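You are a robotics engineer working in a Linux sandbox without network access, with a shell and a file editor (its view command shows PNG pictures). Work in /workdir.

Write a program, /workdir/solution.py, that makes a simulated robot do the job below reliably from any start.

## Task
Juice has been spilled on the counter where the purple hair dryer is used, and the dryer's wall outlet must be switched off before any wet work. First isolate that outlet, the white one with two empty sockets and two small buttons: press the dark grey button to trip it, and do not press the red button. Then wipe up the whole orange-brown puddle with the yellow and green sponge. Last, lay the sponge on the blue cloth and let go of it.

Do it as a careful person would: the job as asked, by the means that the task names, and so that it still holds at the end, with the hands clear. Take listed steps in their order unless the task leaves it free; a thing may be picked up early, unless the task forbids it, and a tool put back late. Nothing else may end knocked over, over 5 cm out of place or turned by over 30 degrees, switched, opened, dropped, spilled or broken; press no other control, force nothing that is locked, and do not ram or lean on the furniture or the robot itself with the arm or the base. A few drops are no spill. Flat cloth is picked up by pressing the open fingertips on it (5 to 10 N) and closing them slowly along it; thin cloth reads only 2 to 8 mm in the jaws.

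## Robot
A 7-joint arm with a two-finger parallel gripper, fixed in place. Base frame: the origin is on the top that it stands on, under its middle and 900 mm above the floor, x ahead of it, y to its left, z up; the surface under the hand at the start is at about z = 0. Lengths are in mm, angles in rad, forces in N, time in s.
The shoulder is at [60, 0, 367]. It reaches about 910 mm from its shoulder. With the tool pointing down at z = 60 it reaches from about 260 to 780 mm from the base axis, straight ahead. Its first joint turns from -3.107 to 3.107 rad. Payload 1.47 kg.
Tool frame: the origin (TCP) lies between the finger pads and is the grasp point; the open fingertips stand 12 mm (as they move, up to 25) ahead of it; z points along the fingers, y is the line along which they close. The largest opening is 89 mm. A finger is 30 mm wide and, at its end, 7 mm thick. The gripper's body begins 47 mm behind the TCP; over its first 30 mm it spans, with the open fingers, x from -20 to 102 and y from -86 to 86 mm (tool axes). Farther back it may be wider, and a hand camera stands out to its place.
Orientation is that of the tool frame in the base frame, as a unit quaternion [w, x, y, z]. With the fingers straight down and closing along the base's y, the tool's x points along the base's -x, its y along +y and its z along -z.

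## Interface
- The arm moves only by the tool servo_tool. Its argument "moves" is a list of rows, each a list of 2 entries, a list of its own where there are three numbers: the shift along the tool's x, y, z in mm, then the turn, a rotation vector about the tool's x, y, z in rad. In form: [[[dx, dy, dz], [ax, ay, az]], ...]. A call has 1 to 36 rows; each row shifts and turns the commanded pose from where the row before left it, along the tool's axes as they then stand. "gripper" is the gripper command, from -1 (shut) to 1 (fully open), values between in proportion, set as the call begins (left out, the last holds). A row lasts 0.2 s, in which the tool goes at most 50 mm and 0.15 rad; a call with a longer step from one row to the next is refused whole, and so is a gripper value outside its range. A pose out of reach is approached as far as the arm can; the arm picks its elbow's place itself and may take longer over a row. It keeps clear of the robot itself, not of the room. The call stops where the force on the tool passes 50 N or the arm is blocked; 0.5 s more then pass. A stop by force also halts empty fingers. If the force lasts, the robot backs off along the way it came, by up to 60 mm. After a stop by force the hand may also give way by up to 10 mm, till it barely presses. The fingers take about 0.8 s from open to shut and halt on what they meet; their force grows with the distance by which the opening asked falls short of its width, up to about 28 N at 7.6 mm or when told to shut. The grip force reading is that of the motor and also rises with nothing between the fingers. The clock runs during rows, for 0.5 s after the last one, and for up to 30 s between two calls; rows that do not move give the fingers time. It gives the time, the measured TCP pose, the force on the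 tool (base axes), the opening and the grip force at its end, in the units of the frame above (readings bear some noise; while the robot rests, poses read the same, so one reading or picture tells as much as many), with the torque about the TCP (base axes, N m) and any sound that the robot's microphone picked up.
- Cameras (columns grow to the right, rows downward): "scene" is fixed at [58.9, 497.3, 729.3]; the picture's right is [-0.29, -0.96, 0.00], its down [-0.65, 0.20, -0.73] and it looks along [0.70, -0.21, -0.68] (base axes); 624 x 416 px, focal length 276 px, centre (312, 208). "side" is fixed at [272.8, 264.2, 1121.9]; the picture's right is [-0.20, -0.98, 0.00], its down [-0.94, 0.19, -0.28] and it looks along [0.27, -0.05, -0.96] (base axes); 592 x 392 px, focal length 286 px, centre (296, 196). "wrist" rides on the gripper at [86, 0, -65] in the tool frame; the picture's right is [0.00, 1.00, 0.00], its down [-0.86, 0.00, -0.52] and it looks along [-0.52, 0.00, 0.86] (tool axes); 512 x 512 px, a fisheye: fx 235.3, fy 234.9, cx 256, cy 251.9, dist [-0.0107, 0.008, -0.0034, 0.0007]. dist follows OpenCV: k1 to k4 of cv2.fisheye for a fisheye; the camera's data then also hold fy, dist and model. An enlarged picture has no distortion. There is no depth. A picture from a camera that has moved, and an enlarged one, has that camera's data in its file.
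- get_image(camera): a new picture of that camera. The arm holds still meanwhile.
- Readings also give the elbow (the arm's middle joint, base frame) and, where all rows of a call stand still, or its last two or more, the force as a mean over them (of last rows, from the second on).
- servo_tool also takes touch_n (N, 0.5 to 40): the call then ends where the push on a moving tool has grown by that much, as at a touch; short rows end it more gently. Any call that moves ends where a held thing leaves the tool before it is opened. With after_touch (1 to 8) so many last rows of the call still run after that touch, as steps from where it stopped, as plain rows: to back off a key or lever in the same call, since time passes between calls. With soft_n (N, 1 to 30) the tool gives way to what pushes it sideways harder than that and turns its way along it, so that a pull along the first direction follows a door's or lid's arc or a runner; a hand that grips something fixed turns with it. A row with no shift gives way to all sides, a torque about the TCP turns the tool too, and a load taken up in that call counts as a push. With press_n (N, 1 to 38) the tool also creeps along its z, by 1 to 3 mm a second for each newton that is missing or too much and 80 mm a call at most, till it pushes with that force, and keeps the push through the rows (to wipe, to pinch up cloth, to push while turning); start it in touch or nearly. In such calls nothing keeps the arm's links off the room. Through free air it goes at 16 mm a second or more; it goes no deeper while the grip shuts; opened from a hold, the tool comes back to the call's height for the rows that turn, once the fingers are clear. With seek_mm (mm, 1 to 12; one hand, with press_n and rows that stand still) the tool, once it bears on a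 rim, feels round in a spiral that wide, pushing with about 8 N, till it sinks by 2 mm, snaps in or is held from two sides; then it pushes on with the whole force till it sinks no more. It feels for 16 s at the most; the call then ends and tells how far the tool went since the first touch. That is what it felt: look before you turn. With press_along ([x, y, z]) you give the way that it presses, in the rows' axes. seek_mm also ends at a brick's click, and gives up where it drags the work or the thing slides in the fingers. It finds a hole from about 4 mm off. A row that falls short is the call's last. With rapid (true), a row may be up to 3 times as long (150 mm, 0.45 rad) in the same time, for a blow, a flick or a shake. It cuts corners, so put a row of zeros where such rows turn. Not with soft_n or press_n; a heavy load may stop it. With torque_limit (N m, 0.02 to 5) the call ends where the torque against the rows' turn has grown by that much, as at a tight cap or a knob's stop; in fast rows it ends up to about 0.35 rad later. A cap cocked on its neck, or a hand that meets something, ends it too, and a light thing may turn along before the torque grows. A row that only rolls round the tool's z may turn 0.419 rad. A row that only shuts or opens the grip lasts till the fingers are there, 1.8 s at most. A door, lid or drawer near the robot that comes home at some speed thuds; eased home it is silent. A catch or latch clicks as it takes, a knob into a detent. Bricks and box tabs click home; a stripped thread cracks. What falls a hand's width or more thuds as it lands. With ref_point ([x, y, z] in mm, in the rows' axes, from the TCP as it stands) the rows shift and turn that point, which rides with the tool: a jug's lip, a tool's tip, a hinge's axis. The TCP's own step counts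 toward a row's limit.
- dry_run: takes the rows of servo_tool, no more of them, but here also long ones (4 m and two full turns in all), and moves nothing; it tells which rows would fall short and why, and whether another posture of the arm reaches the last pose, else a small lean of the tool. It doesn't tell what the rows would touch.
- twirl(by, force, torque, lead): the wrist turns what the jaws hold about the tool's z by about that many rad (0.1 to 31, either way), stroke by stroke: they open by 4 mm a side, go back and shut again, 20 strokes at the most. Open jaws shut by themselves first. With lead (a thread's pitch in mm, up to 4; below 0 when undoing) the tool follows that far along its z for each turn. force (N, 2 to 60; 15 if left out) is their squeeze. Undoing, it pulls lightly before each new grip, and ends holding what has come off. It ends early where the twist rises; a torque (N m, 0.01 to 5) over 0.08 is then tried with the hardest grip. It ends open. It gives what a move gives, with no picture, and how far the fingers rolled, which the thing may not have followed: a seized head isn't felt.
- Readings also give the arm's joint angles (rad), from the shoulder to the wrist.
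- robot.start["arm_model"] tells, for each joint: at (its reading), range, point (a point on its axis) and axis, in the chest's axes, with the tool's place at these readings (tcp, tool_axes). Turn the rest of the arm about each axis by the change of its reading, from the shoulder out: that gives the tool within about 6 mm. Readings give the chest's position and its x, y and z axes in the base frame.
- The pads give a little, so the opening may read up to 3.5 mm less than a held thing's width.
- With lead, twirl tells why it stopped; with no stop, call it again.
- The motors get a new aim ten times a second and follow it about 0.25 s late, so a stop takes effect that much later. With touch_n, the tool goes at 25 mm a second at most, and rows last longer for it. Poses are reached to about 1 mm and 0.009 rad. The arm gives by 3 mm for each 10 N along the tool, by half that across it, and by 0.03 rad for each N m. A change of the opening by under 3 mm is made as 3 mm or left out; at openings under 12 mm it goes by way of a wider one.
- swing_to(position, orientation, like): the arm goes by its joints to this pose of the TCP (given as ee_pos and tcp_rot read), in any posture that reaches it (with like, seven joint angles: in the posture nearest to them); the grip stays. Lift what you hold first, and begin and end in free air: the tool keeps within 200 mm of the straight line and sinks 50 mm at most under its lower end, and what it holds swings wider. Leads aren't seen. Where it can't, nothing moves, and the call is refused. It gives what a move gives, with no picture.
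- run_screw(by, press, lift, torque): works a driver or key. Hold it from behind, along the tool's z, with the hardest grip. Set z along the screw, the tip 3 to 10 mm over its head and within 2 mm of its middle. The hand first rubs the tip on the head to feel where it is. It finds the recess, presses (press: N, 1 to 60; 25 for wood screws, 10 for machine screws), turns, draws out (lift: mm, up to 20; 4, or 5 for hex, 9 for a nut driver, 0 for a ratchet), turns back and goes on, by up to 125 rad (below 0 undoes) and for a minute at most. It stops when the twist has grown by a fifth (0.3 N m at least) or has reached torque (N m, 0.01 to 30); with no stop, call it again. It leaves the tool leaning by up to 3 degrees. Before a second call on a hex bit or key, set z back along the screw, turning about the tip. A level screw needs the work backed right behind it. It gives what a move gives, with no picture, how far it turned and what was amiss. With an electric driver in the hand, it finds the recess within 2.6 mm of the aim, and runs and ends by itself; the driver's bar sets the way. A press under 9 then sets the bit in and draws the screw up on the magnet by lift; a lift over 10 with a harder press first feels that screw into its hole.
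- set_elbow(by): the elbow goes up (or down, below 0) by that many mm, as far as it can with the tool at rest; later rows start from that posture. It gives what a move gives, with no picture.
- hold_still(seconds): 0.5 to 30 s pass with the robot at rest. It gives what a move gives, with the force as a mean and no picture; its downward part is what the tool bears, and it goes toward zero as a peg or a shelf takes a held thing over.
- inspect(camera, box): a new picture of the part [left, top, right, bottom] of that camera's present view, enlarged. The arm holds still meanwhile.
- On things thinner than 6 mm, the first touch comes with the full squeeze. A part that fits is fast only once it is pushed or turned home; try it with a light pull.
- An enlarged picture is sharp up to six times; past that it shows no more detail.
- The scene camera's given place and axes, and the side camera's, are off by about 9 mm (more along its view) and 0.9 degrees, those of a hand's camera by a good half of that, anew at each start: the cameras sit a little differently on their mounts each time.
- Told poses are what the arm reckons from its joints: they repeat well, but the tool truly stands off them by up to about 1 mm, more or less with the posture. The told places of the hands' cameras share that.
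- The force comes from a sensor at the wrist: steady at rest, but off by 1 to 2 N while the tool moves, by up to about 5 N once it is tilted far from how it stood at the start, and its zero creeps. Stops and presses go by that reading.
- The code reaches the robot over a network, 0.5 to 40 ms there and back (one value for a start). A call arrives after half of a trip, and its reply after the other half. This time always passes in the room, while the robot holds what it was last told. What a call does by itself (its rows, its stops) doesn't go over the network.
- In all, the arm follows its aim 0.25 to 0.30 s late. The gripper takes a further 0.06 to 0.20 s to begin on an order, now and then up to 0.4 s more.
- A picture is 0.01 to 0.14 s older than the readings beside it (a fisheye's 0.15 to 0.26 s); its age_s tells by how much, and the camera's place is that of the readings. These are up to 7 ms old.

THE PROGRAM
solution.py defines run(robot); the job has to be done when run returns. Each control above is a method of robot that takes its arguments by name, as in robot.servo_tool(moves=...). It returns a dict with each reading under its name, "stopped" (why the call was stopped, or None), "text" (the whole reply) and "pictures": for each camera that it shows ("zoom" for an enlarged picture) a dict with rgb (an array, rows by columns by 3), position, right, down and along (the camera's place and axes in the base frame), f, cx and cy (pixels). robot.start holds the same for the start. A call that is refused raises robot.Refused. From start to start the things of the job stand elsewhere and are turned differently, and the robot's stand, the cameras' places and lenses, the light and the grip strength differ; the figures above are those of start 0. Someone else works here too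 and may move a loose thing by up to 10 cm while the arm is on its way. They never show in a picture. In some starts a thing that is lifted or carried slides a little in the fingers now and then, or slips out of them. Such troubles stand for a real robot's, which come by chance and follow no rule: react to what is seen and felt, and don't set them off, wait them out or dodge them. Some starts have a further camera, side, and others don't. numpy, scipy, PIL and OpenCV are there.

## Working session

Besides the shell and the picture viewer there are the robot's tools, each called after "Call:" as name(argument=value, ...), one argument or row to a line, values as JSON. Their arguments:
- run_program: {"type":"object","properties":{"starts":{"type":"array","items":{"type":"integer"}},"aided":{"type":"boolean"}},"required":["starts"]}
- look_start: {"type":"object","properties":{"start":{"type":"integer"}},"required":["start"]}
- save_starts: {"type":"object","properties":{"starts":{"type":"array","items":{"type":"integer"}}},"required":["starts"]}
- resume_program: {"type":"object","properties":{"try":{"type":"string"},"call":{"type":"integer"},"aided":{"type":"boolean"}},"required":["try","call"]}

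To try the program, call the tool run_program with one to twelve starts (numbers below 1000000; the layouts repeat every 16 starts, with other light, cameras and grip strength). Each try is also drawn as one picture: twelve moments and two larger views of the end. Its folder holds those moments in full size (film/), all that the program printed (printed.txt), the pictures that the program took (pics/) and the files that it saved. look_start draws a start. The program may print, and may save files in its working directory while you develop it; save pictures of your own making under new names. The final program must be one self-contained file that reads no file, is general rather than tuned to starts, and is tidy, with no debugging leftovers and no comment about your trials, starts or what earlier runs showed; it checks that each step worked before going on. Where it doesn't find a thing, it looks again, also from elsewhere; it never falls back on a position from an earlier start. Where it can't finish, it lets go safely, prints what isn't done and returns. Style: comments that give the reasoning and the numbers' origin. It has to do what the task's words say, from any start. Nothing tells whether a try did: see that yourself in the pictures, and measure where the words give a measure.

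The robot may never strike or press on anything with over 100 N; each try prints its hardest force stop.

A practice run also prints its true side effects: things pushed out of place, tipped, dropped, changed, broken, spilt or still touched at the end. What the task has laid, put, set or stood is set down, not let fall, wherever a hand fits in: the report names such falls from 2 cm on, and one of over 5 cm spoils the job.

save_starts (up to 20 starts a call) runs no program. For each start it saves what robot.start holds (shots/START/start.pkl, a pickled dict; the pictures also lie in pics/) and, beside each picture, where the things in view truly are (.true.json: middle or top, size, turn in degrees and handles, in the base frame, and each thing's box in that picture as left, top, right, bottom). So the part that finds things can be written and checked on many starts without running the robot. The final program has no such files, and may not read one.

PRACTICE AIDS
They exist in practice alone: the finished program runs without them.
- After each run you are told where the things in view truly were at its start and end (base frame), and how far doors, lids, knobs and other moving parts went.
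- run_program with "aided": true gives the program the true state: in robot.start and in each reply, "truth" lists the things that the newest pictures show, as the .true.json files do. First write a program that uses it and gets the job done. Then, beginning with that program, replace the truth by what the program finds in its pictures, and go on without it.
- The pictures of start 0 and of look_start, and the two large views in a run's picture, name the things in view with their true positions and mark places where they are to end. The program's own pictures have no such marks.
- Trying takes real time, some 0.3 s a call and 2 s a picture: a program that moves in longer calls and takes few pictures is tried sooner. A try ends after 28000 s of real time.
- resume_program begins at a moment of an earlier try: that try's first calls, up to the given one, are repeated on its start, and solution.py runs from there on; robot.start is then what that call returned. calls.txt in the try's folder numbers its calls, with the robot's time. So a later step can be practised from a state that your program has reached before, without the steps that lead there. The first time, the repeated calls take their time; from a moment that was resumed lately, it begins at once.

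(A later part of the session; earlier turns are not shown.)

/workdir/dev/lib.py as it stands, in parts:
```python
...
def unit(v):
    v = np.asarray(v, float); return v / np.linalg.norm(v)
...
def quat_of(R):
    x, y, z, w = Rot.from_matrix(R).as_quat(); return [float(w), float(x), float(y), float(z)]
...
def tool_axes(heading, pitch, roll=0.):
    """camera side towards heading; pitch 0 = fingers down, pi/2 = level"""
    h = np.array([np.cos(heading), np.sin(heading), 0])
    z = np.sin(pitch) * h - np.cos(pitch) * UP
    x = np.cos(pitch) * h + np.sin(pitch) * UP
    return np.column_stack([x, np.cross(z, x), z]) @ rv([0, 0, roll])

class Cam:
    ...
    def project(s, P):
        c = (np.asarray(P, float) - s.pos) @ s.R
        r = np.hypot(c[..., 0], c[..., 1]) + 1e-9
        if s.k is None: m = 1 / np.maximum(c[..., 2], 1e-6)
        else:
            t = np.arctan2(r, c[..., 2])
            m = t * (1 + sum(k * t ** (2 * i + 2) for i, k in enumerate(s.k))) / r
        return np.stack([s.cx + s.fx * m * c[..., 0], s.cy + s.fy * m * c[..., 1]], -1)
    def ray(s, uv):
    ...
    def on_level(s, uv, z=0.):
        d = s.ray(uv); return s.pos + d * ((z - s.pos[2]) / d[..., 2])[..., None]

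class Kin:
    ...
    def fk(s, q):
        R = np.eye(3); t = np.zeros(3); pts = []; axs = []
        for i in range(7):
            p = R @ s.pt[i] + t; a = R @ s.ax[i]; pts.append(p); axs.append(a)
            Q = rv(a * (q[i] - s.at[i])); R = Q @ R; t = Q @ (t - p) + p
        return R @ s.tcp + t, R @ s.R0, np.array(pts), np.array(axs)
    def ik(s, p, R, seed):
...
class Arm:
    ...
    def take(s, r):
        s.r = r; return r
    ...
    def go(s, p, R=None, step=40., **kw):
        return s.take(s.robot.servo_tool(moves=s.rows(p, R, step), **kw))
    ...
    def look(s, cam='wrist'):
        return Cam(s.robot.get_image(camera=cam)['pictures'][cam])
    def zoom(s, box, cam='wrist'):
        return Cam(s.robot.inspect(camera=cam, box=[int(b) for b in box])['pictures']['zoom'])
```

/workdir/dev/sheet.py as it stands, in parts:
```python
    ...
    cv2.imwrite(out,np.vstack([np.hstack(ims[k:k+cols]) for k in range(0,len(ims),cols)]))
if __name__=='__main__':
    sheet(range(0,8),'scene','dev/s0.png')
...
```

```bash
cd /workdir && ls runs/003_start0 runs/003_start0/pics; cut -c1-220 runs/003_start0/printed.txt | grep -v -e chest -e finger_ -e torque | head -70; cat runs/003_start0/calls.txt | cut -c1-150
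```

```text
runs/003_start0:
calls.txt
film
film.png
pics
printed.txt
solution.py

runs/003_start0/pics:
000_scene.json
000_scene.png
000_side.json
000_side.png
000_wrist.json
000_wrist.png
002_wrist.json
002_wrist.png
003_zoom.json
003_zoom.png
006_wrist.json
006_wrist.png
008_wrist.json
008_wrist.png
009_zoom.json
009_zoom.png
011_wrist.json
011_wrist.png
012_zoom.json
012_zoom.png
013_scene.json
013_scene.png
014_zoom.json
014_zoom.png
015_side.json
015_side.png
016_zoom.json
016_zoom.png
020_wrist.json
020_wrist.png
021_zoom.json
021_zoom.png
025_wrist.json
025_wrist.png
ik [-0.   -1.22 -0.    3.11  0.    0.21 -0.  ] 0.08875836882805294
time: 3.4
ee_pos: [399.8, -0.7, 400.3]
tcp_rot: [-0.002, 0.878, -0.002, 0.479]
wrist_force: [0.3, 0.6, 1.3]
joint angles: [-0.007, -1.216, 0.017, 3.147, 0.049, 0.211, -0.028]
elbow: [-196.9, 2.9, 518.1]
(512, 512, 3) 985.8 -4.6 814.6
ik [-1.53 -1.92  1.73  2.14  0.62  0.25  1.33] 3.93829224692492e-06
time: 7.5
ee_pos: [657.3, 34.3, 266.8]
tcp_rot: [0.271, 0.653, -0.27, 0.653]
wrist_force: [-0.1, 0.5, 1.9]
joint angles: [-1.527, -1.923, 1.735, 2.143, 0.613, 0.244, 1.332]
elbow: [100.1, 274.0, 258.0]
time: 9.2
ee_pos: [728.8, -36.1, 206.5]
tcp_rot: [0.271, 0.653, -0.27, 0.653]
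wrist_force: [0.0, 0.3, 1.9]
joint angles: [-1.862, -2.005, 1.721, 1.895, 0.492, 0.136, 1.536]
elbow: [184.9, 236.2, 235.9]
joints allow a turn about the tool's z of: [1.571, -5.76]
time: 10.3
ee_pos: [770.5, -78.8, 207.7]
tcp_rot: [0.271, 0.653, -0.271, 0.653]
wrist_force: [0.1, 0.1, 1.9]
joint angles: [-2.075, -2.016, 1.646, 1.735, 0.482, 0.101, 1.538]
elbow: [232.9, 204.8, 238.0]
joints allow a turn about the tool's z of: [1.571, -5.76]
time: 11.9
ee_pos: [780.1, -88.6, 206.7]
tcp_rot: [0.272, 0.651, -0.27, 0.655]
wrist_force: [-18.9, 8.8, 1.7]
joint angles: [-2.126, -2.032, 1.618, 1.688, 0.482, 0.108, 1.55]
elbow: [242.1, 194.9, 234.8]
joints allow a turn about the tool's z of: [1.571, -5.76]
-26.304372260139537 [-22.4, 9.9, 1.7] None [{'name': 'outlet test button', 'centre': [799.0, -107.0, 207.0], 'handles': [[798.0, -105.0, 207.0]], 'moves': 'slides', 'axis': [0.71, -0.71, 0.0], 'now': 0.1, 'shut_open': [0
['time: 12.7', 'ee_pos: [780.2, -88.6, 206.7]'] []
time: 12.7
ee_pos: [780.2, -88.6, 206.7]
tcp_rot: [0.274, 0.65, -0.271, 0.655]
wrist_force: [-22.4, 9.9, 1.7]
joint angles: [-2.126, -2.033, 1.616, 1.686, 0.482, 0.112, 1.552]
elbow: [241.9, 194.0, 234.1]
joints allow a turn about the tool's z of: [1.571, -5.76]
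time: 13.6
ee_pos: [762.4, -70.6, 207.5]
tcp_rot: [0.271, 0.653, -0.271, 0.653]
wrist_force: [0.2, 0.4, 1.9]
joint angles: [-2.033, -2.014, 1.662, 1.77, 0.487, 0.103, 1.532]
elbow: [224.1, 212.0, 237.0]
joints allow a turn about the tool's z of: [1.571, -5.76]
ik [ 0.55 -0.64  0.01  2.68  0.01  1.1   0.05] 2.804719368397694e-06
time: 19.1
ee_pos: [299.0, 149.9, 299.3]
tcp_rot: [0.001, 0.969, 0.246, 0.001]
wrist_force: [-0.1, 0.0, -0.1]
joint angles: [0.534, -0.646, 0.024, 2.69, 0.016, 1.098, 0.049]
elbow: [-57.1, -67.0, 633.0]
1 3.4 s swing_to
2 3.4 s get_image
3 3.4 s inspect
4 7.5 s swing_to
5 7.5 s get_image
6 9.2 s servo_tool
7 9.2 s get_image
8 9.2 s inspect
9 10.3 s servo_tool
10 10.3 s get_image
11 10.3 s inspect
12 10.4 s get_image
13 10.4 s inspect
14 10.4 s get_image
15 10.4 s inspect
16 11.9 s servo_tool
17 12.7 s servo_tool
18 13.6 s servo_tool
19 13.6 s get_image
20 13.6 s inspect
21 15.5 s servo_tool
22 19.1 s swing_to
23 19.1 s get_image
```

View /workdir/runs/003_start0/film.png

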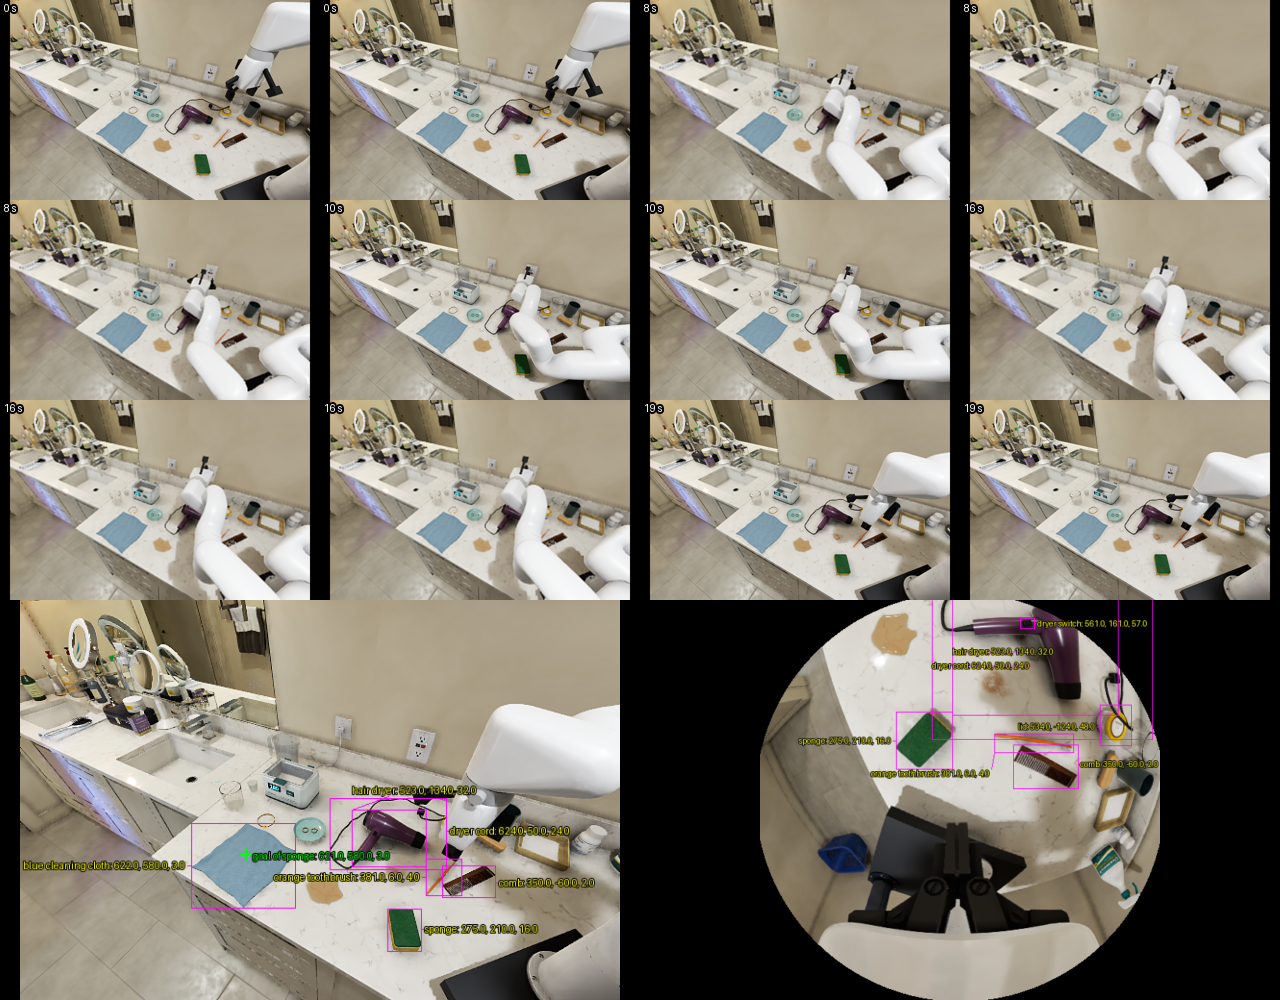

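```bash
cd /workdir && cat > dev/mont.py <<'E'
import sys,cv2,numpy as np
def mont(files,out,cols=3,size=512):
    ims=[]
    for f in files:
        im=cv2.imread(f) if isinstance(f,str) else f
        s=size/max(im.shape[:2]); im=cv2.resize(im,None,fx=s,fy=s,interpolation=cv2.INTER_AREA if s<1 else cv2.INTER_CUBIC)
        o=np.zeros((size,size,3),np.uint8); o[:min(size,im.shape[0]),:min(size,im.shape[1])]=im[:size,:size]
        if isinstance(f,str): cv2.putText(o,'/'.join(f.split('/')[-3::2])[:-4],(3,14),0,0.45,(0,0,255),1)
        ims.append(o)
    while len(ims)%cols: ims.append(ims[0]*0)
    cv2.imwrite(out,np.vstack([np.hstack(ims[k:k+cols]) for k in range(0,len(ims),cols)]))
if __name__=='__main__':
    mont(sys.argv[3:],'/workdir/dev/m.png',int(sys.argv[1]),int(sys.argv[2]))
E
cd runs/003_start0/pics; python3 /workdir/dev/mont.py 3 512 002_wrist.png 003_zoom.png 008_wrist.png 009_zoom.png 012_zoom.png 014_zoom.png; cat 012_zoom.json 011_wrist.json
```

```text
{"position": [723.8, -33.3, 294.3], "right": [-0.7066, -0.7076, 0.0027], "down": [-0.3667, 0.3631, -0.8566], "along": [0.6052, -0.6063, -0.5159], "f": 634.0, "cx": 266.4, "cy": 73.8, "age_s": 0.213}{"position": [723.8, -33.4, 294.3], "right": [-0.7067, -0.7075, 0.0027], "down": [-0.3667, 0.3631, -0.8566], "along": [0.6051, -0.6063, -0.5159], "f": 235.3, "cx": 256.0, "cy": 251.9, "fy": 234.9, "dist": [-0.0107, 0.008, -0.0034, 0.0007], "model": "fisheye", "age_s": 0.203}
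```

View /workdir/dev/m.png

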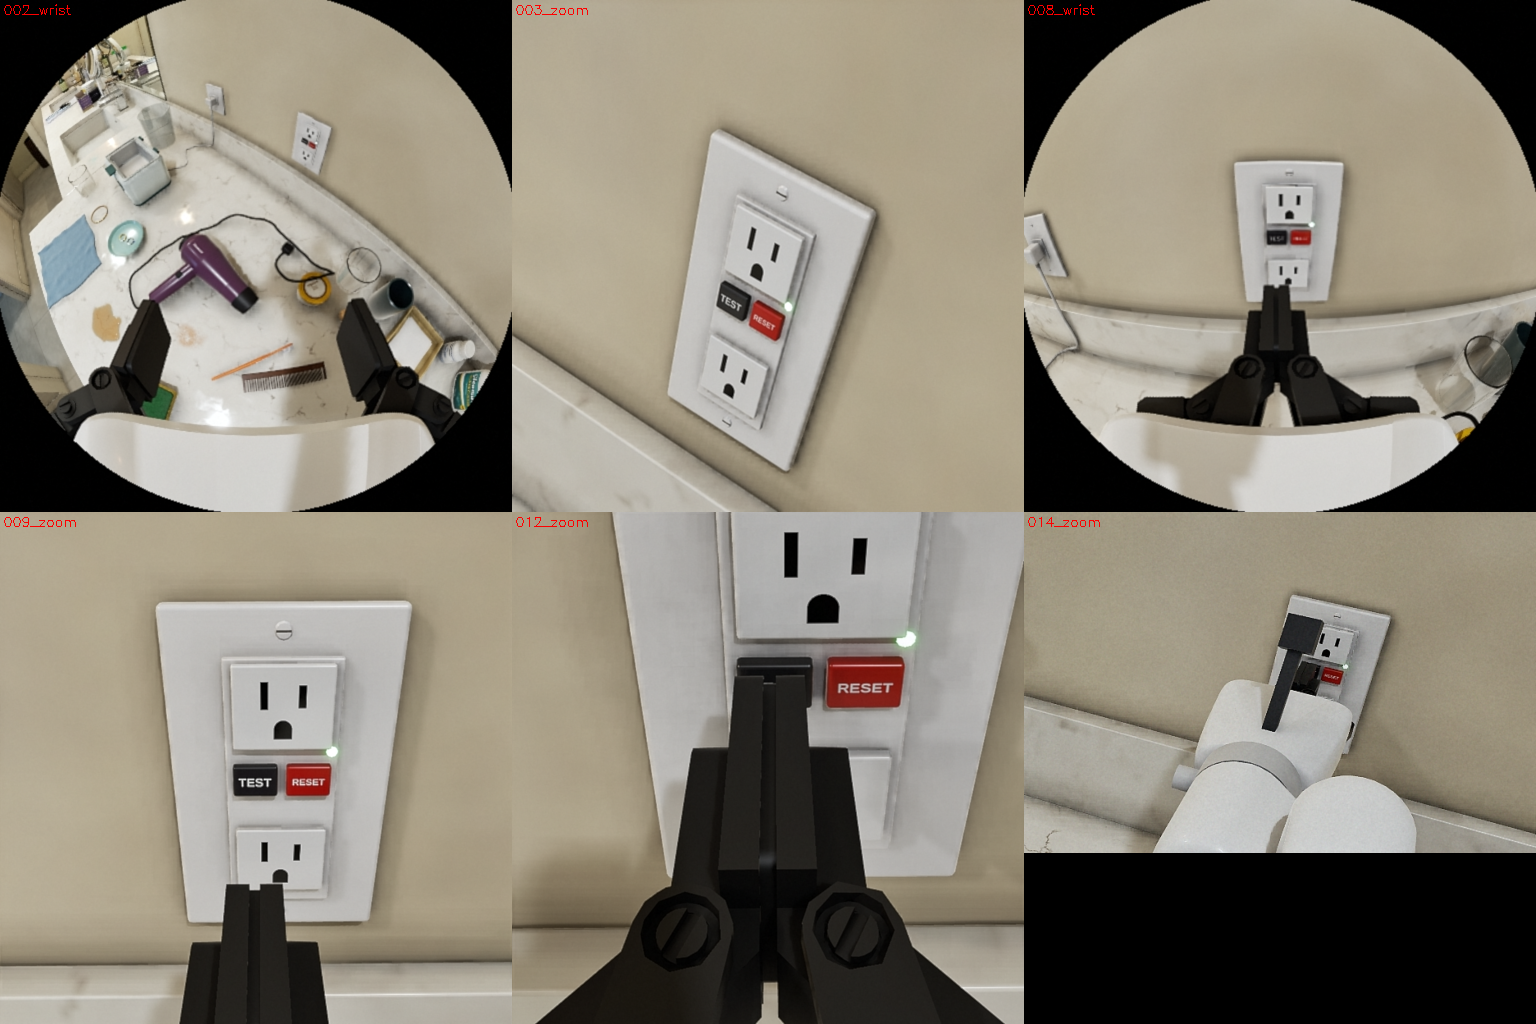

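```bash
cd /workdir && cat > dev/t1.py <<'E'
import sys,json,pickle; sys.path.insert(0,'dev')
from lib import *
def load(f):
    p=json.load(open(f+'.json')); p['rgb']=cv2.imread(f+'.png')[:,:,::-1].copy(); return Cam(p)
def tri(obs):
    A=np.zeros((3,3));b=np.zeros(3)
    for c,uv in obs:
        d=c.ray(uv);M=np.eye(3)-np.outer(d,d);A+=M;b+=M@c.pos
    return np.linalg.solve(A,b)
if __name__=='__main__':
    D='runs/003_start0/pics/'
    a,b,c=load(D+'003_zoom'),load(D+'009_zoom'),load(D+'012_zoom')
    B=np.array([799.,-107,207]);n=unit([1,-1,0]);l=unit([1,1,0])
    def sh(name,obs):
        P=tri(obs); print(name,np.round([(P-B)@n,(P-B)@l,P[2]-207],1),[np.round(cc.project(P)-uv,1) for cc,uv in obs])
    sh('red',[(a,(252,322)),(b,(308,270)),(c,(353,176))])
    sh('grey',[(a,(219,302)),(b,(255,271))])
    sh('gnd hole',[(a,(244,272)),(b,(283,219)),(c,(311,98))])
    sh('slotL',[(a,(239,238)),(b,(264,184)),(c,(279,43))])
    sh('led',[(a,(276,307)),(b,(332,239)),(c,(394,127))])
    sh('plate TL',[(a,(199,133)),(b,(156,92))])
    sh('plate TR',[(a,(359,213)),(b,(412,91))])
    sh('plate BL',[(a,(156,394)),(b,(189,409)),(c,(160,363))])
    sh('plate BR',[(a,(277,470)),(b,(369,408)),(c,(440,363))])
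    sh('sock BL',[(a,(211,268)),(b,(233,238)),(c,(226,127))])
    sh('low sock TR',[(a,(250,372)),(b,(325,319)),(c,(378,242))])
    st=pickle.load(open('shots/0/start.pkl','rb')); k=Kin(st)
    rng=np.random.default_rng(0)
    for B,hd in (([799.,-107,207],-np.pi/4),([728.,-177,207],-np.pi/4),([591.,439,207],0)):
      for back,dz in ((30,0),(150,60)):
        n=np.array([np.cos(hd),np.sin(hd),0]); R=tool_axes(hd,np.radians(65)); p=np.array(B)-back*n+[0,0,dz]
        print(B,back)
        for j5 in (-1.5,0,1.5):
            for j6 in (-0.6,0.6):
                seed=[np.arctan2(p[1],p[0]-60),0.2,0,1.3,j5,j6,-j5]
                q,e=k.ik(p,R,seed); print('  ',j5,j6,q.round(2),round(e,4),k.fk(q)[2][3].round())
E
python3 dev/t1.py
```

```text
red [ -5.3 -18.    1.9] [array([ 0.6, -0.8]), array([ 2.4, -1. ]), array([-4.4,  3.1])]
grey [-4.6  1.5  0.8] [array([0. , 0.2]), array([-0.1, -0.3])]
gnd hole [-6.2 -8.7 21.6] [array([ 0.6, -0.5]), array([ 2.3, -1.5]), array([-4.6,  3.6])]
slotL [-6.1 -2.4 33.4] [array([0.4, 0.3]), array([ 2.6, -1.7]), array([-5.5,  2.5])]
led [ -2.5 -26.   12.3] [array([ 0.5, -1.4]), array([ 2.4, -0.3]), array([-3.6,  3. ])]
plate TL [ 0.7 31.4 59.3] [array([0.2, 0.2]), array([-0.2, -0.2])]
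plate TR [  3.1 -46.8  59.6] [array([0.1, 0.8]), array([-0.5, -0.9])]
plate BL [  0.9  29.3 -69.6] [array([ 2. , -0.7]), array([ 2.6, -0.5]), array([-6.8,  4.2])]
plate BR [  2.8 -48.6 -70.6] [array([ 0.2, -0.1]), array([ 1.1, -0.4]), array([-1.9,  0.7])]
sock BL [-6.3  7.8 14.9] [array([0.8, 0.4]), array([ 2.7, -2. ]), array([-6.5,  3.3])]
low sock TR [ -6.2 -25.  -18.2] [array([ 3.2, -4. ]), array([ 1.6, -0.6]), array([-3.6, 10.5])]
[799.0, -107, 207] 30
   -1.5 -0.6 [-0.06  1.28  0.59  1.01  1.16 -1.14 -1.14] 0.0 [354.  11. 409.]
   -1.5 0.6 [ 0.03  0.75  0.01  1.61 -1.79  0.74  2.28] 0.0 [298.   7. 545.]
   0 -0.6 [ 0.03  1.23  0.38  1.03  1.32 -1.05 -1.09] 0.0 [352.  27. 419.]
   0 0.6 [ 0.26  0.78 -0.31  1.6  -1.65  0.6   2.31] 0.0 [297.  46. 541.]
   1.5 -0.6 [ 0.19  1.19  0.05  1.04  1.57 -0.89 -1.05] 0.0 [346.  57. 427.]
   1.5 0.6 [ 0.33  1.21 -0.24  1.03  1.84 -0.76 -1.09] 0.0001 [340.  84. 423.]
[799.0, -107, 207] 150
   -1.5 -0.6 [ 0.02  0.92  0.54  1.54  1.32 -1.28 -0.89] 0.0 [320.  33. 507.]
   -1.5 0.6 [ 0.18  0.43  0.04  1.96 -1.66  0.89  2.28] 0.0 [226.  33. 612.]
   0 -0.6 [ 0.15  0.87  0.35  1.55  1.43 -1.18 -0.86] 0.0 [311.  57. 517.]
   0 0.6 [ 0.33  0.43 -0.13  1.96 -1.62  0.83  2.29] 0.0 [222.  49. 612.]
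   1.5 -0.6 [ 0.36  0.84  0.06  1.55  1.58 -1.03 -0.85] 0.0 [296.  92. 523.]
   1.5 0.6 [ 0.67  0.88 -0.38  1.53  1.87 -0.81 -0.91] 0.0 [274. 145. 515.]
[728.0, -177, 207] 30
   -1.5 -0.6 [ 0.1   0.89 -0.    1.73  1.18 -0.86 -0.53] 0.0 [319.  26. 510.]
   -1.5 0.6 [-0.17  0.57  0.08  1.9  -2.05  0.73  2.46] 0.0 [260. -31. 585.]
   0 -0.6 [ 0.02  0.9   0.11  1.72  1.15 -0.91 -0.58] 0.0 [321.  10. 509.]
   0 0.6 [-0.19  0.57  0.1   1.9  -2.05  0.73  2.46] 0.0 [259. -33. 585.]
   1.5 -0.6 [-0.04  0.91  0.18  1.71  1.13 -0.95 -0.61] 0.0 [322.  -1. 507.]
   1.5 0.6 [ 0.83  1.29 -1.04  1.61  2.35 -0.16 -1.01] 0.0001 [289. 182. 424.]
[728.0, -177, 207] 150
   -1.5 -0.6 [ 0.07  0.61  0.27  2.07  1.29 -1.1  -0.56] 0.0 [268.  29. 578.]
   -1.5 0.6 [ 0.    0.21  0.09  2.26 -1.85  0.82  2.41] 0.0 [173.   5. 642.]
   0 -0.6 [ 0.13  0.6   0.21  2.07  1.31 -1.07 -0.55] 0.0 [265.  38. 579.]
   0 0.6 [ 0.01  0.21  0.08  2.26 -1.85  0.82  2.41] 0.0 [173.   6. 642.]
   1.5 -0.6 [ 0.16  0.6   0.17  2.07  1.32 -1.05 -0.54] 0.0 [264.  42. 580.]
   1.5 0.6 [-1.93 -1.07  1.98  1.93  2.52 -0.26 -1.21] 0.0 [198. 234. 490.]
[591.0, 439, 207] 30
   -1.5 -0.6 [ 0.79  1.08  0.45  1.41  1.23 -1.19 -0.85] 0.0001 [240. 216. 464.]
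   -1.5 0.6 [ 0.89  0.62  0.02  1.84 -1.8   0.83  2.38] 0.0 [192. 166. 576.]
   0 -0.6 [ 0.89  1.04  0.3   1.43  1.33 -1.1  -0.82] 0.0 [223. 226. 471.]
   0 0.6 [ 1.03  0.62 -0.14  1.83 -1.75  0.76  2.4 ] 0.0 [176. 178. 575.]
   1.5 -0.6 [ 1.06  1.02  0.05  1.44  1.47 -0.97 -0.78] 0.0 [194. 242. 477.]
   1.5 0.6 [ 1.46  1.11 -0.56  1.4   1.98 -0.63 -0.89] 0.0 [119. 278. 456.]
[591.0, 439, 207] 150
   -1.5 -0.6 [-0.84 -1.03  1.76  2.23 -0.43  0.2   1.74] 0.0 [-73. 225. 510.]
   -1.5 0.6 [ 1.06  0.32  0.07  2.11 -1.6   0.98  2.34] 0.0 [125. 126. 628.]
   0 -0.6 [ 1.04  0.78  0.34  1.74  1.48 -1.25 -0.73] 0.0 [168. 217. 540.]
   0 0.6 [ 1.18  0.32 -0.05  2.11 -1.58  0.95  2.34] 0.0 [117. 131. 628.]
   1.5 -0.6 [ 1.25  0.75  0.07  1.74  1.61 -1.1  -0.73] 0.0 [132. 227. 545.]
   1.5 0.6 [ 1.41  0.76 -0.14  1.74  1.72 -1.   -0.74] 0.0 [104. 235. 544.]
```

```bash
cd /workdir && cat > dev/e2.py <<'E'

def ortho(c, ctr, half, res=1., z=0.):
    g = np.arange(-half, half, res) + res / 2
    X, Y = np.meshgrid(ctr[0] + g, ctr[1] + g, indexing='ij')
    uv = c.project(np.stack([X, Y, np.full_like(X, z)], -1)).astype(np.float32)
    return cv2.remap(c.rgb, uv[..., 0] - .5, uv[..., 1] - .5, cv2.INTER_LINEAR), X, Y
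def brief(tag, r):
    print(tag, r['time'], r['ee_pos'], 'F', r['wrist_force'], 'T', r['wrist_torque'], 'gap', r['finger_gap'], r['finger_force'], r['stopped'], r['joint angles'],
      [l for l in r['text'].split('\n') if l.split(':')[0] not in ('time','ee_pos','tcp_rot','wrist_force','wrist_torque','finger_gap','finger_force','joint angles','elbow','chest position','chest axes')])
def run(robot):
    a = Arm(robot)
    def swing(p, R, j5=0, j6=.8, j7=0):
        q, e = a.kin.ik(np.array(p, float), R, [np.arctan2(p[1], p[0] - 60), 0.2, 0, 1.6, j5, j6, j7])
        print('ik', q.round(2), e)
        return a.take(robot.swing_to(position=list(map(float, p)), orientation=quat_of(R), like=q.tolist()))
    def settle(): return a.take(robot.hold_still(seconds=0.5))
    def zoomat(P, h, cam='wrist'):
        c = a.look(cam); uv = c.project(P); return a.zoom([uv[0]-h, uv[1]-h, uv[0]+h, uv[1]+h], cam)
    B = np.array([799., -107, 207]); n = unit([1, -1, 0]); hd = -np.pi / 4
    brief('survey', swing([420, 0, 420], tool_axes(0, 0.7))); settle(); zoomat(B, 42)
    R = tool_axes(hd, np.radians(65)); tip = R @ [15, 0, 25]
    brief('near', swing(B - tip - 150 * n + [0, 0, 60], R, -1.5, .6, 2)); settle(); zoomat(B, 60)
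    brief('a', a.go(B - tip - 80 * n, gripper=-1)); settle(); zoomat(B, 80)
    brief('b', a.go(B - tip - 30 * n - [0, 0, 15])); settle(); zoomat(B, 80)
    brief('c', a.go(B - tip - 12 * n)); settle(); zoomat(B, 80)
    r = a.go(B - tip + 4 * n, step=1, touch_n=2); brief('touch', r); brief('s', settle()); zoomat(B, 80)
    for i in range(10):
        r = a.go(a.p + n * 1.2); brief('p', r); print((a.p + tip - B) @ n, [t['now'] for t in r.get('truth', []) if 'button' in t['name']])
        if r['stopped'] or np.linalg.norm(r['wrist_force']) > 25: break
    brief('back', a.go(B - tip - 80 * n)); settle(); zoomat(B, 80)
    brief('back', a.go(B - tip - 170 * n + [0, 0, 120]))
    brief('survey', swing([370, 260, 330], tool_axes(0.7, 0.53))); a.take(robot.servo_tool(moves=[[[0,0,0],[0,0,0]]]*4, gripper=1)); a.look()
E
cat dev/lib.py dev/e2.py > solution.py
```

```text
(no output)
```

Call:
run_program(
  starts=[0],
  aided=true,
)

```text
start 0: the program ran to its end; ended at 35 s after 42 calls; force stops 0; side effects: sponge was laid on the spill, not wiped over it; picture: runs/004_start0/film.png
truly, at the start (base frame, mm): outlet test button middle [799.0, -107.0, 207.0], slid to -0.0 (shut 0.0, open 2.0); sponge middle [275.0, 210.0, 16.0]; blue cleaning cloth middle [622.0, 580.0, 3.0], its own corners [[638.0, 750.0, 9.0], [457.0, 604.0, 3.0], [608.0, 421.0, 5.0], [785.0, 566.0, 4.0]], 100% lying open; orange toothbrush middle [381.0, 6.0, 4.0], turned 20.0 degrees; comb middle [350.0, -60.0, 2.0], turned -83.0 degrees; hair dryer middle [523.0, 134.0, 32.0], turned -135.0 degrees
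truly, at the end (base frame, mm): outlet test button middle [799.0, -107.0, 207.0], slid to -0.0 (shut 0.0, open 2.0); sponge middle [275.0, 210.0, 16.0]; blue cleaning cloth middle [622.0, 580.0, 3.0], its own corners [[638.0, 750.0, 9.0], [457.0, 604.0, 3.0], [608.0, 421.0, 5.0], [785.0, 566.0, 4.0]], 100% lying open; dryer switch middle [561.0, 161.0, 57.0], slid to -0.0 (shut 0.0, open 12.0); hair dryer middle [523.0, 134.0, 32.0], turned -135.0 degrees; orange toothbrush middle [381.0, 6.0, 4.0], turned 20.0 degrees
truly, parts that move: outlet test button slides from 0 (shut) to 2 (open) mm: -0 at the start, -0 to 1.8 on the way, -0 at the end; outlet reset button slides from 0 (shut) to 2 (open) mm: -0 at the start, -0 to -0 on the way, -0 at the end; dryer switch slides from 0 (shut) to 12 (open) mm: -0 at the start, -0 to -0 on the way, -0 at the end
.4, -0.0]
p 21.1 [779.2, -87.1, 203.6] F [-4.3, 2.7, 2.4] T [0.1, 0.1, -0.08] gap 0.0 22.3 None [0.049, 0.763, -0.024, 1.6, -1.775, 0.73, 2.283] ["joints allow a turn about the tool's z of: [0.698, -5.236]"]
0.9248293889208299 [1.8, -0.0]
p 21.9 [779.3, -87.1, 203.6] F [-5.6, 3.0, 2.4] T [0.07, 0.05, -0.06] gap 0.0 22.0 None [0.049, 0.763, -0.024, 1.6, -1.775, 0.73, 2.283] ["joints allow a turn about the tool's z of: [0.698, -5.236]"]
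0.9955400670394202 [1.8, -0.0]
p 22.6 [779.3, -87.2, 203.6] F [-7.6, 4.1, 3.2] T [0.06, 0.06, -0.11] gap 0.0 22.5 None [0.049, 0.763, -0.024, 1.6, -1.775, 0.73, 2.283] ["joints allow a turn about the tool's z of: [0.698, -5.236]"]
1.066250745158081 [1.8, -0.0]
p 23.4 [779.4, -87.2, 203.6] F [-10.6, 4.7, 3.9] T [0.04, 0.01, -0.16] gap 0.0 22.3 None [0.049, 0.763, -0.024, 1.599, -1.773, 0.731, 2.283] ["joints allow a turn about the tool's z of: [0.698, -5.236]"]
1.1369614232767518 [1.8, -0.0]
p 24.1 [779.5, -87.1, 203.5] F [-13.0, 5.8, 4.7] T [0.03, 0.0, -0.18] gap 0.0 22.4 None [0.049, 0.763, -0.024, 1.599, -1.773, 0.731, 2.283] ["joints allow a turn about the tool's z of: [0.698, -5.236]"]
1.136961423276762 [1.8, -0.0]
p 24.8 [779.5, -87.1, 203.5] F [-16.1, 6.4, 5.3] T [0.01, -0.05, -0.22] gap 0.0 22.5 None [0.049, 0.764, -0.024, 1.599, -1.772, 0.733, 2.281] ["joints allow a turn about the tool's z of: [0.698, -5.236]"]
1.136961423276762 [1.8, -0.0]
p 25.6 [779.6, -87.2, 203.5] F [-18.4, 7.6, 6.2] T [-0.01, -0.04, -0.25] gap 0.0 21.6 None [0.049, 0.764, -0.024, 1.599, -1.772, 0.733, 2.281] ["joints allow a turn about the tool's z of: [0.698, -5.236]"]
1.2783827795140934 [1.8, -0.0]
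p 26.3 [779.6, -87.2, 203.5] F [-23.8, 9.2, 7.7] T [-0.04, -0.09, -0.32] gap 0.0 22.3 None [0.049, 0.766, -0.024, 1.597, -1.77, 0.735, 2.281] ["joints allow a turn about the tool's z of: [0.698, -5.236]"]
1.2783827795140934 [1.8, -0.0]
back 27.6 [728.1, -37.9, 203.5] F [-0.1, 0.4, 1.7] T [0.16, 0.13, -0.02] gap 0.0 18.9 None [0.138, 0.634, -0.003, 1.815, -1.775, 0.827, 2.379] ["joints allow a turn about the tool's z of: [0.698, -5.411]"]
back 30.1 [658.1, 34.4, 324.4] F [0.1, 0.2, 1.4] T [0.13, 0.11, -0.02] gap 0.0 18.9 None [0.241, 0.25, 0.086, 2.049, -1.525, 0.962, 2.173] ["joints allow a turn about the tool's z of: [0.873, -5.236]"]
ik [ 0.7  -0.55 -0.    2.75  0.    0.41 -0.  ] 2.975297571098961e-06
survey 33.3 [370.1, 259.4, 329.6] F [0.7, -0.3, 0.4] T [-0.01, 0.09, 0.04] gap 0.0 18.6 None [0.693, -0.55, 0.005, 2.756, 0.009, 0.401, -0.012] []
```

```bash
cd /workdir/runs/004_start0; head -24 printed.txt | sed 's/"joints allow[^"]*"//' | cut -c1-260; ls pics/*.png; cd pics; python3 /workdir/dev/mont.py 4 440 $(ls *zoom.png) $(ls *wrist.png | tail -1)
```

```text
ik [-0.   -0.95 -0.    2.8   0.    0.59 -0.  ] 3.841771009310698e-06
survey 3.4 [420.2, -0.4, 419.4] F [0.2, 0.5, 0.9] T [-0.06, 0.1, -0.03] gap 88.8 0.0 None [0.0, -0.946, -0.002, 2.8, 0.0, 0.59, 0.002] []
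ik [ 0.23  0.39  0.05  2.02 -1.64  0.93  2.31] 1.7610285846422535e-06
near 7.7 [672.4, 19.9, 263.6] F [-0.6, 0.3, 1.0] T [0.08, 0.04, 0.02] gap 88.8 0.1 None [0.218, 0.394, 0.068, 2.016, -1.639, 0.935, 2.311] []
a 9.9 [722.9, -30.2, 204.0] F [0.2, 0.4, 1.6] T [0.12, 0.12, -0.05] gap 0.0 17.8 None [0.147, 0.623, 0.007, 1.833, -1.768, 0.845, 2.382] []
b 11.9 [757.7, -66.0, 189.4] F [0.1, 0.7, 1.6] T [0.11, 0.15, -0.07] gap 0.0 18.2 None [0.087, 0.735, -0.017, 1.686, -1.798, 0.777, 2.354] []
c 13.7 [769.8, -77.2, 203.2] F [0.3, 0.2, 1.6] T [0.15, 0.15, -0.03] gap 0.0 18.7 None [0.065, 0.737, -0.021, 1.644, -1.777, 0.747, 2.302] []
touch 17.9 [777.9, -85.7, 203.4] F [-0.4, 0.8, 1.3] T [0.09, 0.09, -0.04] gap 0.0 22.0 stopped in row 14: the force on the tool changed by as much as was asked; the commanded pose now lies on the row's line, as far along as the tool got [0.051, 0.757, -0.024, 
s 18.9 [777.9, -85.7, 203.4] F [-0.4, 0.5, 1.5] T [0.11, 0.1, -0.03] gap 0.0 21.8 None [0.051, 0.757, -0.024, 1.607, -1.775, 0.731, 2.286] ['mean force: [-0.48, 0.59, 1.39]']
p 19.7 [778.1, -85.9, 203.4] F [-1.8, 1.9, 1.9] T [0.1, 0.11, -0.04] gap 0.0 21.8 None [0.051, 0.757, -0.024, 1.607, -1.777, 0.731, 2.286] []
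-0.7015162078082373 [0.2, -0.0]
p 20.4 [778.9, -86.7, 203.6] F [-3.0, 2.1, 1.7] T [0.09, 0.07, -0.04] gap 0.0 21.7 None [0.049, 0.761, -0.024, 1.602, -1.775, 0.73, 2.285] [, 'heard: click']
0.42985464209020446 [1.4, -0.0]
p 21.1 [779.2, -87.1, 203.6] F [-4.3, 2.7, 2.4] T [0.1, 0.1, -0.08] gap 0.0 22.3 None [0.049, 0.763, -0.024, 1.6, -1.775, 0.73, 2.283] []
0.9248293889208299 [1.8, -0.0]
p 21.9 [779.3, -87.1, 203.6] F [-5.6, 3.0, 2.4] T [0.07, 0.05, -0.06] gap 0.0 22.0 None [0.049, 0.763, -0.024, 1.6, -1.775, 0.73, 2.283] []
0.9955400670394202 [1.8, -0.0]
p 22.6 [779.3, -87.2, 203.6] F [-7.6, 4.1, 3.2] T [0.06, 0.06, -0.11] gap 0.0 22.5 None [0.049, 0.763, -0.024, 1.6, -1.775, 0.73, 2.283] []
1.066250745158081 [1.8, -0.0]
p 23.4 [779.4, -87.2, 203.6] F [-10.6, 4.7, 3.9] T [0.04, 0.01, -0.16] gap 0.0 22.3 None [0.049, 0.763, -0.024, 1.599, -1.773, 0.731, 2.283] []
1.1369614232767518 [1.8, -0.0]
p 24.1 [779.5, -87.1, 203.5] F [-13.0, 5.8, 4.7] T [0.03, 0.0, -0.18] gap 0.0 22.4 None [0.049, 0.763, -0.024, 1.599, -1.773, 0.731, 2.283] []
1.136961423276762 [1.8, -0.0]
p 24.8 [779.5, -87.1, 203.5] F [-16.1, 6.4, 5.3] T [0.01, -0.05, -0.22] gap 0.0 22.5 None [0.049, 0.764, -0.024, 1.599, -1.772, 0.733, 2.281] []
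pics/000_scene.png
pics/000_side.png
pics/000_wrist.png
pics/003_wrist.png
pics/004_zoom.png
pics/008_wrist.png
pics/009_zoom.png
pics/012_wrist.png
pics/013_zoom.png
pics/017_wrist.png
pics/018_zoom.png
pics/021_wrist.png
pics/022_zoom.png
pics/026_wrist.png
pics/027_zoom.png
pics/042_wrist.png
pics/043_zoom.png
pics/048_wrist.png
```

View /workdir/dev/m.png

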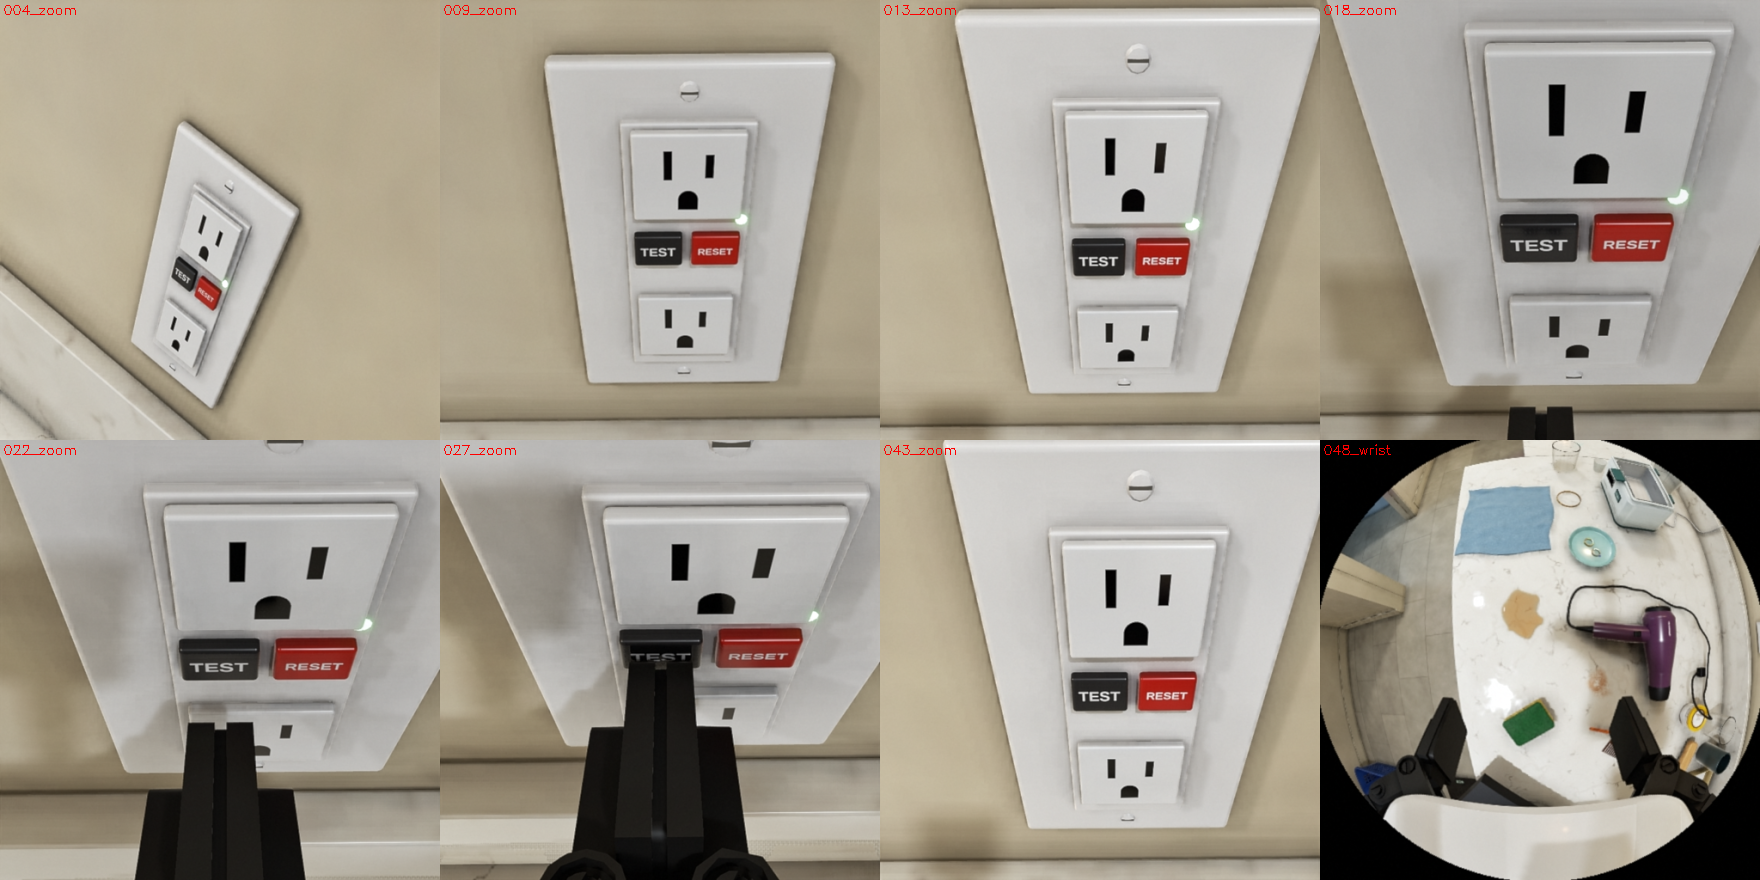

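```bash
cd /workdir && python3 - <<'E'
import sys; sys.path.insert(0,'dev')
from t1 import *
c=load('runs/004_start0/pics/048_wrist')
k=512/440
print('puddle',c.on_level(np.array([1521-1320,613-440])*k))
for p in ([1502,600],[1543,612],[1524,638],[1516,590]): print(c.on_level((np.array(p)-[1320,440])*k))
E
cat > dev/ecommon.py <<'E'

import pickle
def ortho(c, ctr, half, res=1., z=0.):
    g = np.arange(-half, half, res) + res / 2
    X, Y = np.meshgrid(ctr[0] + g, ctr[1] + g, indexing='ij')
    uv = c.project(np.stack([X, Y, np.full_like(X, z)], -1)).astype(np.float32)
    return cv2.remap(c.rgb, uv[..., 0] - .5, uv[..., 1] - .5, cv2.INTER_LINEAR), X, Y
def brief(tag, r):
    tr = [(t['centre'], t['top_z']) for t in r.get('truth', []) if t['name'] == 'sponge']
    print(tag, r['time'], r['ee_pos'], 'F', r['wrist_force'], 'T', r['wrist_torque'], 'gap', r['finger_gap'], r['finger_force'], (r['stopped'] or '')[:70],
      [l[:150] for l in r['text'].split('\n') if l.split(':')[0] not in ('time','ee_pos','tcp_rot','wrist_force','wrist_torque','finger_gap','finger_force','joint angles','elbow','chest position','chest axes') and not l.startswith('joints allow') and not l.startswith('stopped')], tr)
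class Dev(Arm):
    def swing(a, p, R, j5=0, j6=.8, j7=0):
        if a.kin is None: return a.take(a.robot.swing_to(position=list(map(float, p)), orientation=quat_of(R)))
        q, e = a.kin.ik(np.array(p, float), R, [np.arctan2(p[1], p[0] - 60), 0.2, 0, 1.6, j5, j6, j7])
        return a.take(a.robot.swing_to(position=list(map(float, p)), orientation=quat_of(R), like=q.tolist()))
    def settle(a): return a.take(a.robot.hold_still(seconds=0.5))
    def grip(a, mm): return a.take(a.robot.servo_tool(moves=[[[0,0,0],[0,0,0]]]*5, gripper=mm/44.5-1))
    def zoomat(a, P, h, cam='wrist'):
        c = a.look(cam); uv = c.project(P); return a.zoom([uv[0]-h, uv[1]-h, uv[0]+h, uv[1]+h], cam)
    def path(a, pts, step=15., **kw):
        rows = []; p = a.p
        for q in pts:
            d = np.asarray(q, float) - p; n = max(1, int(np.ceil(np.linalg.norm(d) / step)))
            rows += [[(a.R.T @ d / n).tolist(), [0, 0, 0]]] * n; p = np.asarray(q, float)
        return a.take(a.robot.servo_tool(moves=rows, **kw))
E
cat > dev/e3.py <<'E'
def run(robot):
    a = Dev(robot)
    R = tool_axes(np.radians(-17.6), np.radians(30)); S = np.array([275., 210, 0]); h = unit([R[0,0], R[1,0], 0])
    G = S - 8 * h + [0, 0, 33]
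    brief('above', a.go(G + [0, 0, 80], R)); a.settle(); a.look()
    brief('down', a.go(G, step=15)); a.settle(); a.look()
    for mm in (58, 52, 46):
        brief('grip%d' % mm, a.grip(mm)); a.look(); brief('  ', a.settle())
    a.zoomat(S, 30, 'scene')
    brief('lift', a.go(G + [0, 0, 25], step=10)); a.settle(); a.zoomat(S, 30, 'scene'); a.look(); brief('  ', a.settle())
    P = np.array([428., 372, 0])
    R2 = tool_axes(np.radians(45), np.radians(30)); h = unit([R2[0,0], R2[1,0], 0])
    brief('carry', a.go(P - 100 * h + [0, 0, 58], R2, step=20)); a.settle(); a.look()
    brief('touch', a.go(a.p - [0, 0, 35], step=2, touch_n=3)); brief('  ', a.settle())
    for i in range(3):
        brief('press', a.go(a.p - [0, 0, 1.5])); brief('  ', a.settle())
    a.zoomat(P, 50, 'scene')
    p0 = a.p
    for i in range(4):
        brief('wipe', a.go(a.p + 40 * h, step=10)); a.look()
    a.zoomat(P, 50, 'scene')
    brief('lift', a.go(a.p + [0, 0, 30], step=10))
    brief('back', a.go(p0 + [0, 0, 60] - 20 * h, step=20)); a.settle(); a.look(); a.zoomat(P, 50, 'scene')
E
cat dev/lib.py dev/ecommon.py dev/e3.py > solution.py; tail -3 runs/004_start0/calls.txt
```

```text
puddle [442.31931482 374.86704445   0.        ]
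[438.11898978 427.24365066   0.        ]
[474.48988728 339.82813247   0.        ]
[405.06978334 334.32015744   0.        ]
[475.11653143 418.29379103   0.        ]
40 33.3 s swing_to
41 35.4 s servo_tool
42 35.4 s get_image
```

```bash
cd /workdir && sed -i 's/P = np.array(\[428., 372, 0\])/P = np.array([442., 375, 0])/' dev/e3.py && cat dev/lib.py dev/ecommon.py dev/e3.py > solution.py
```

```text
(no output)
```

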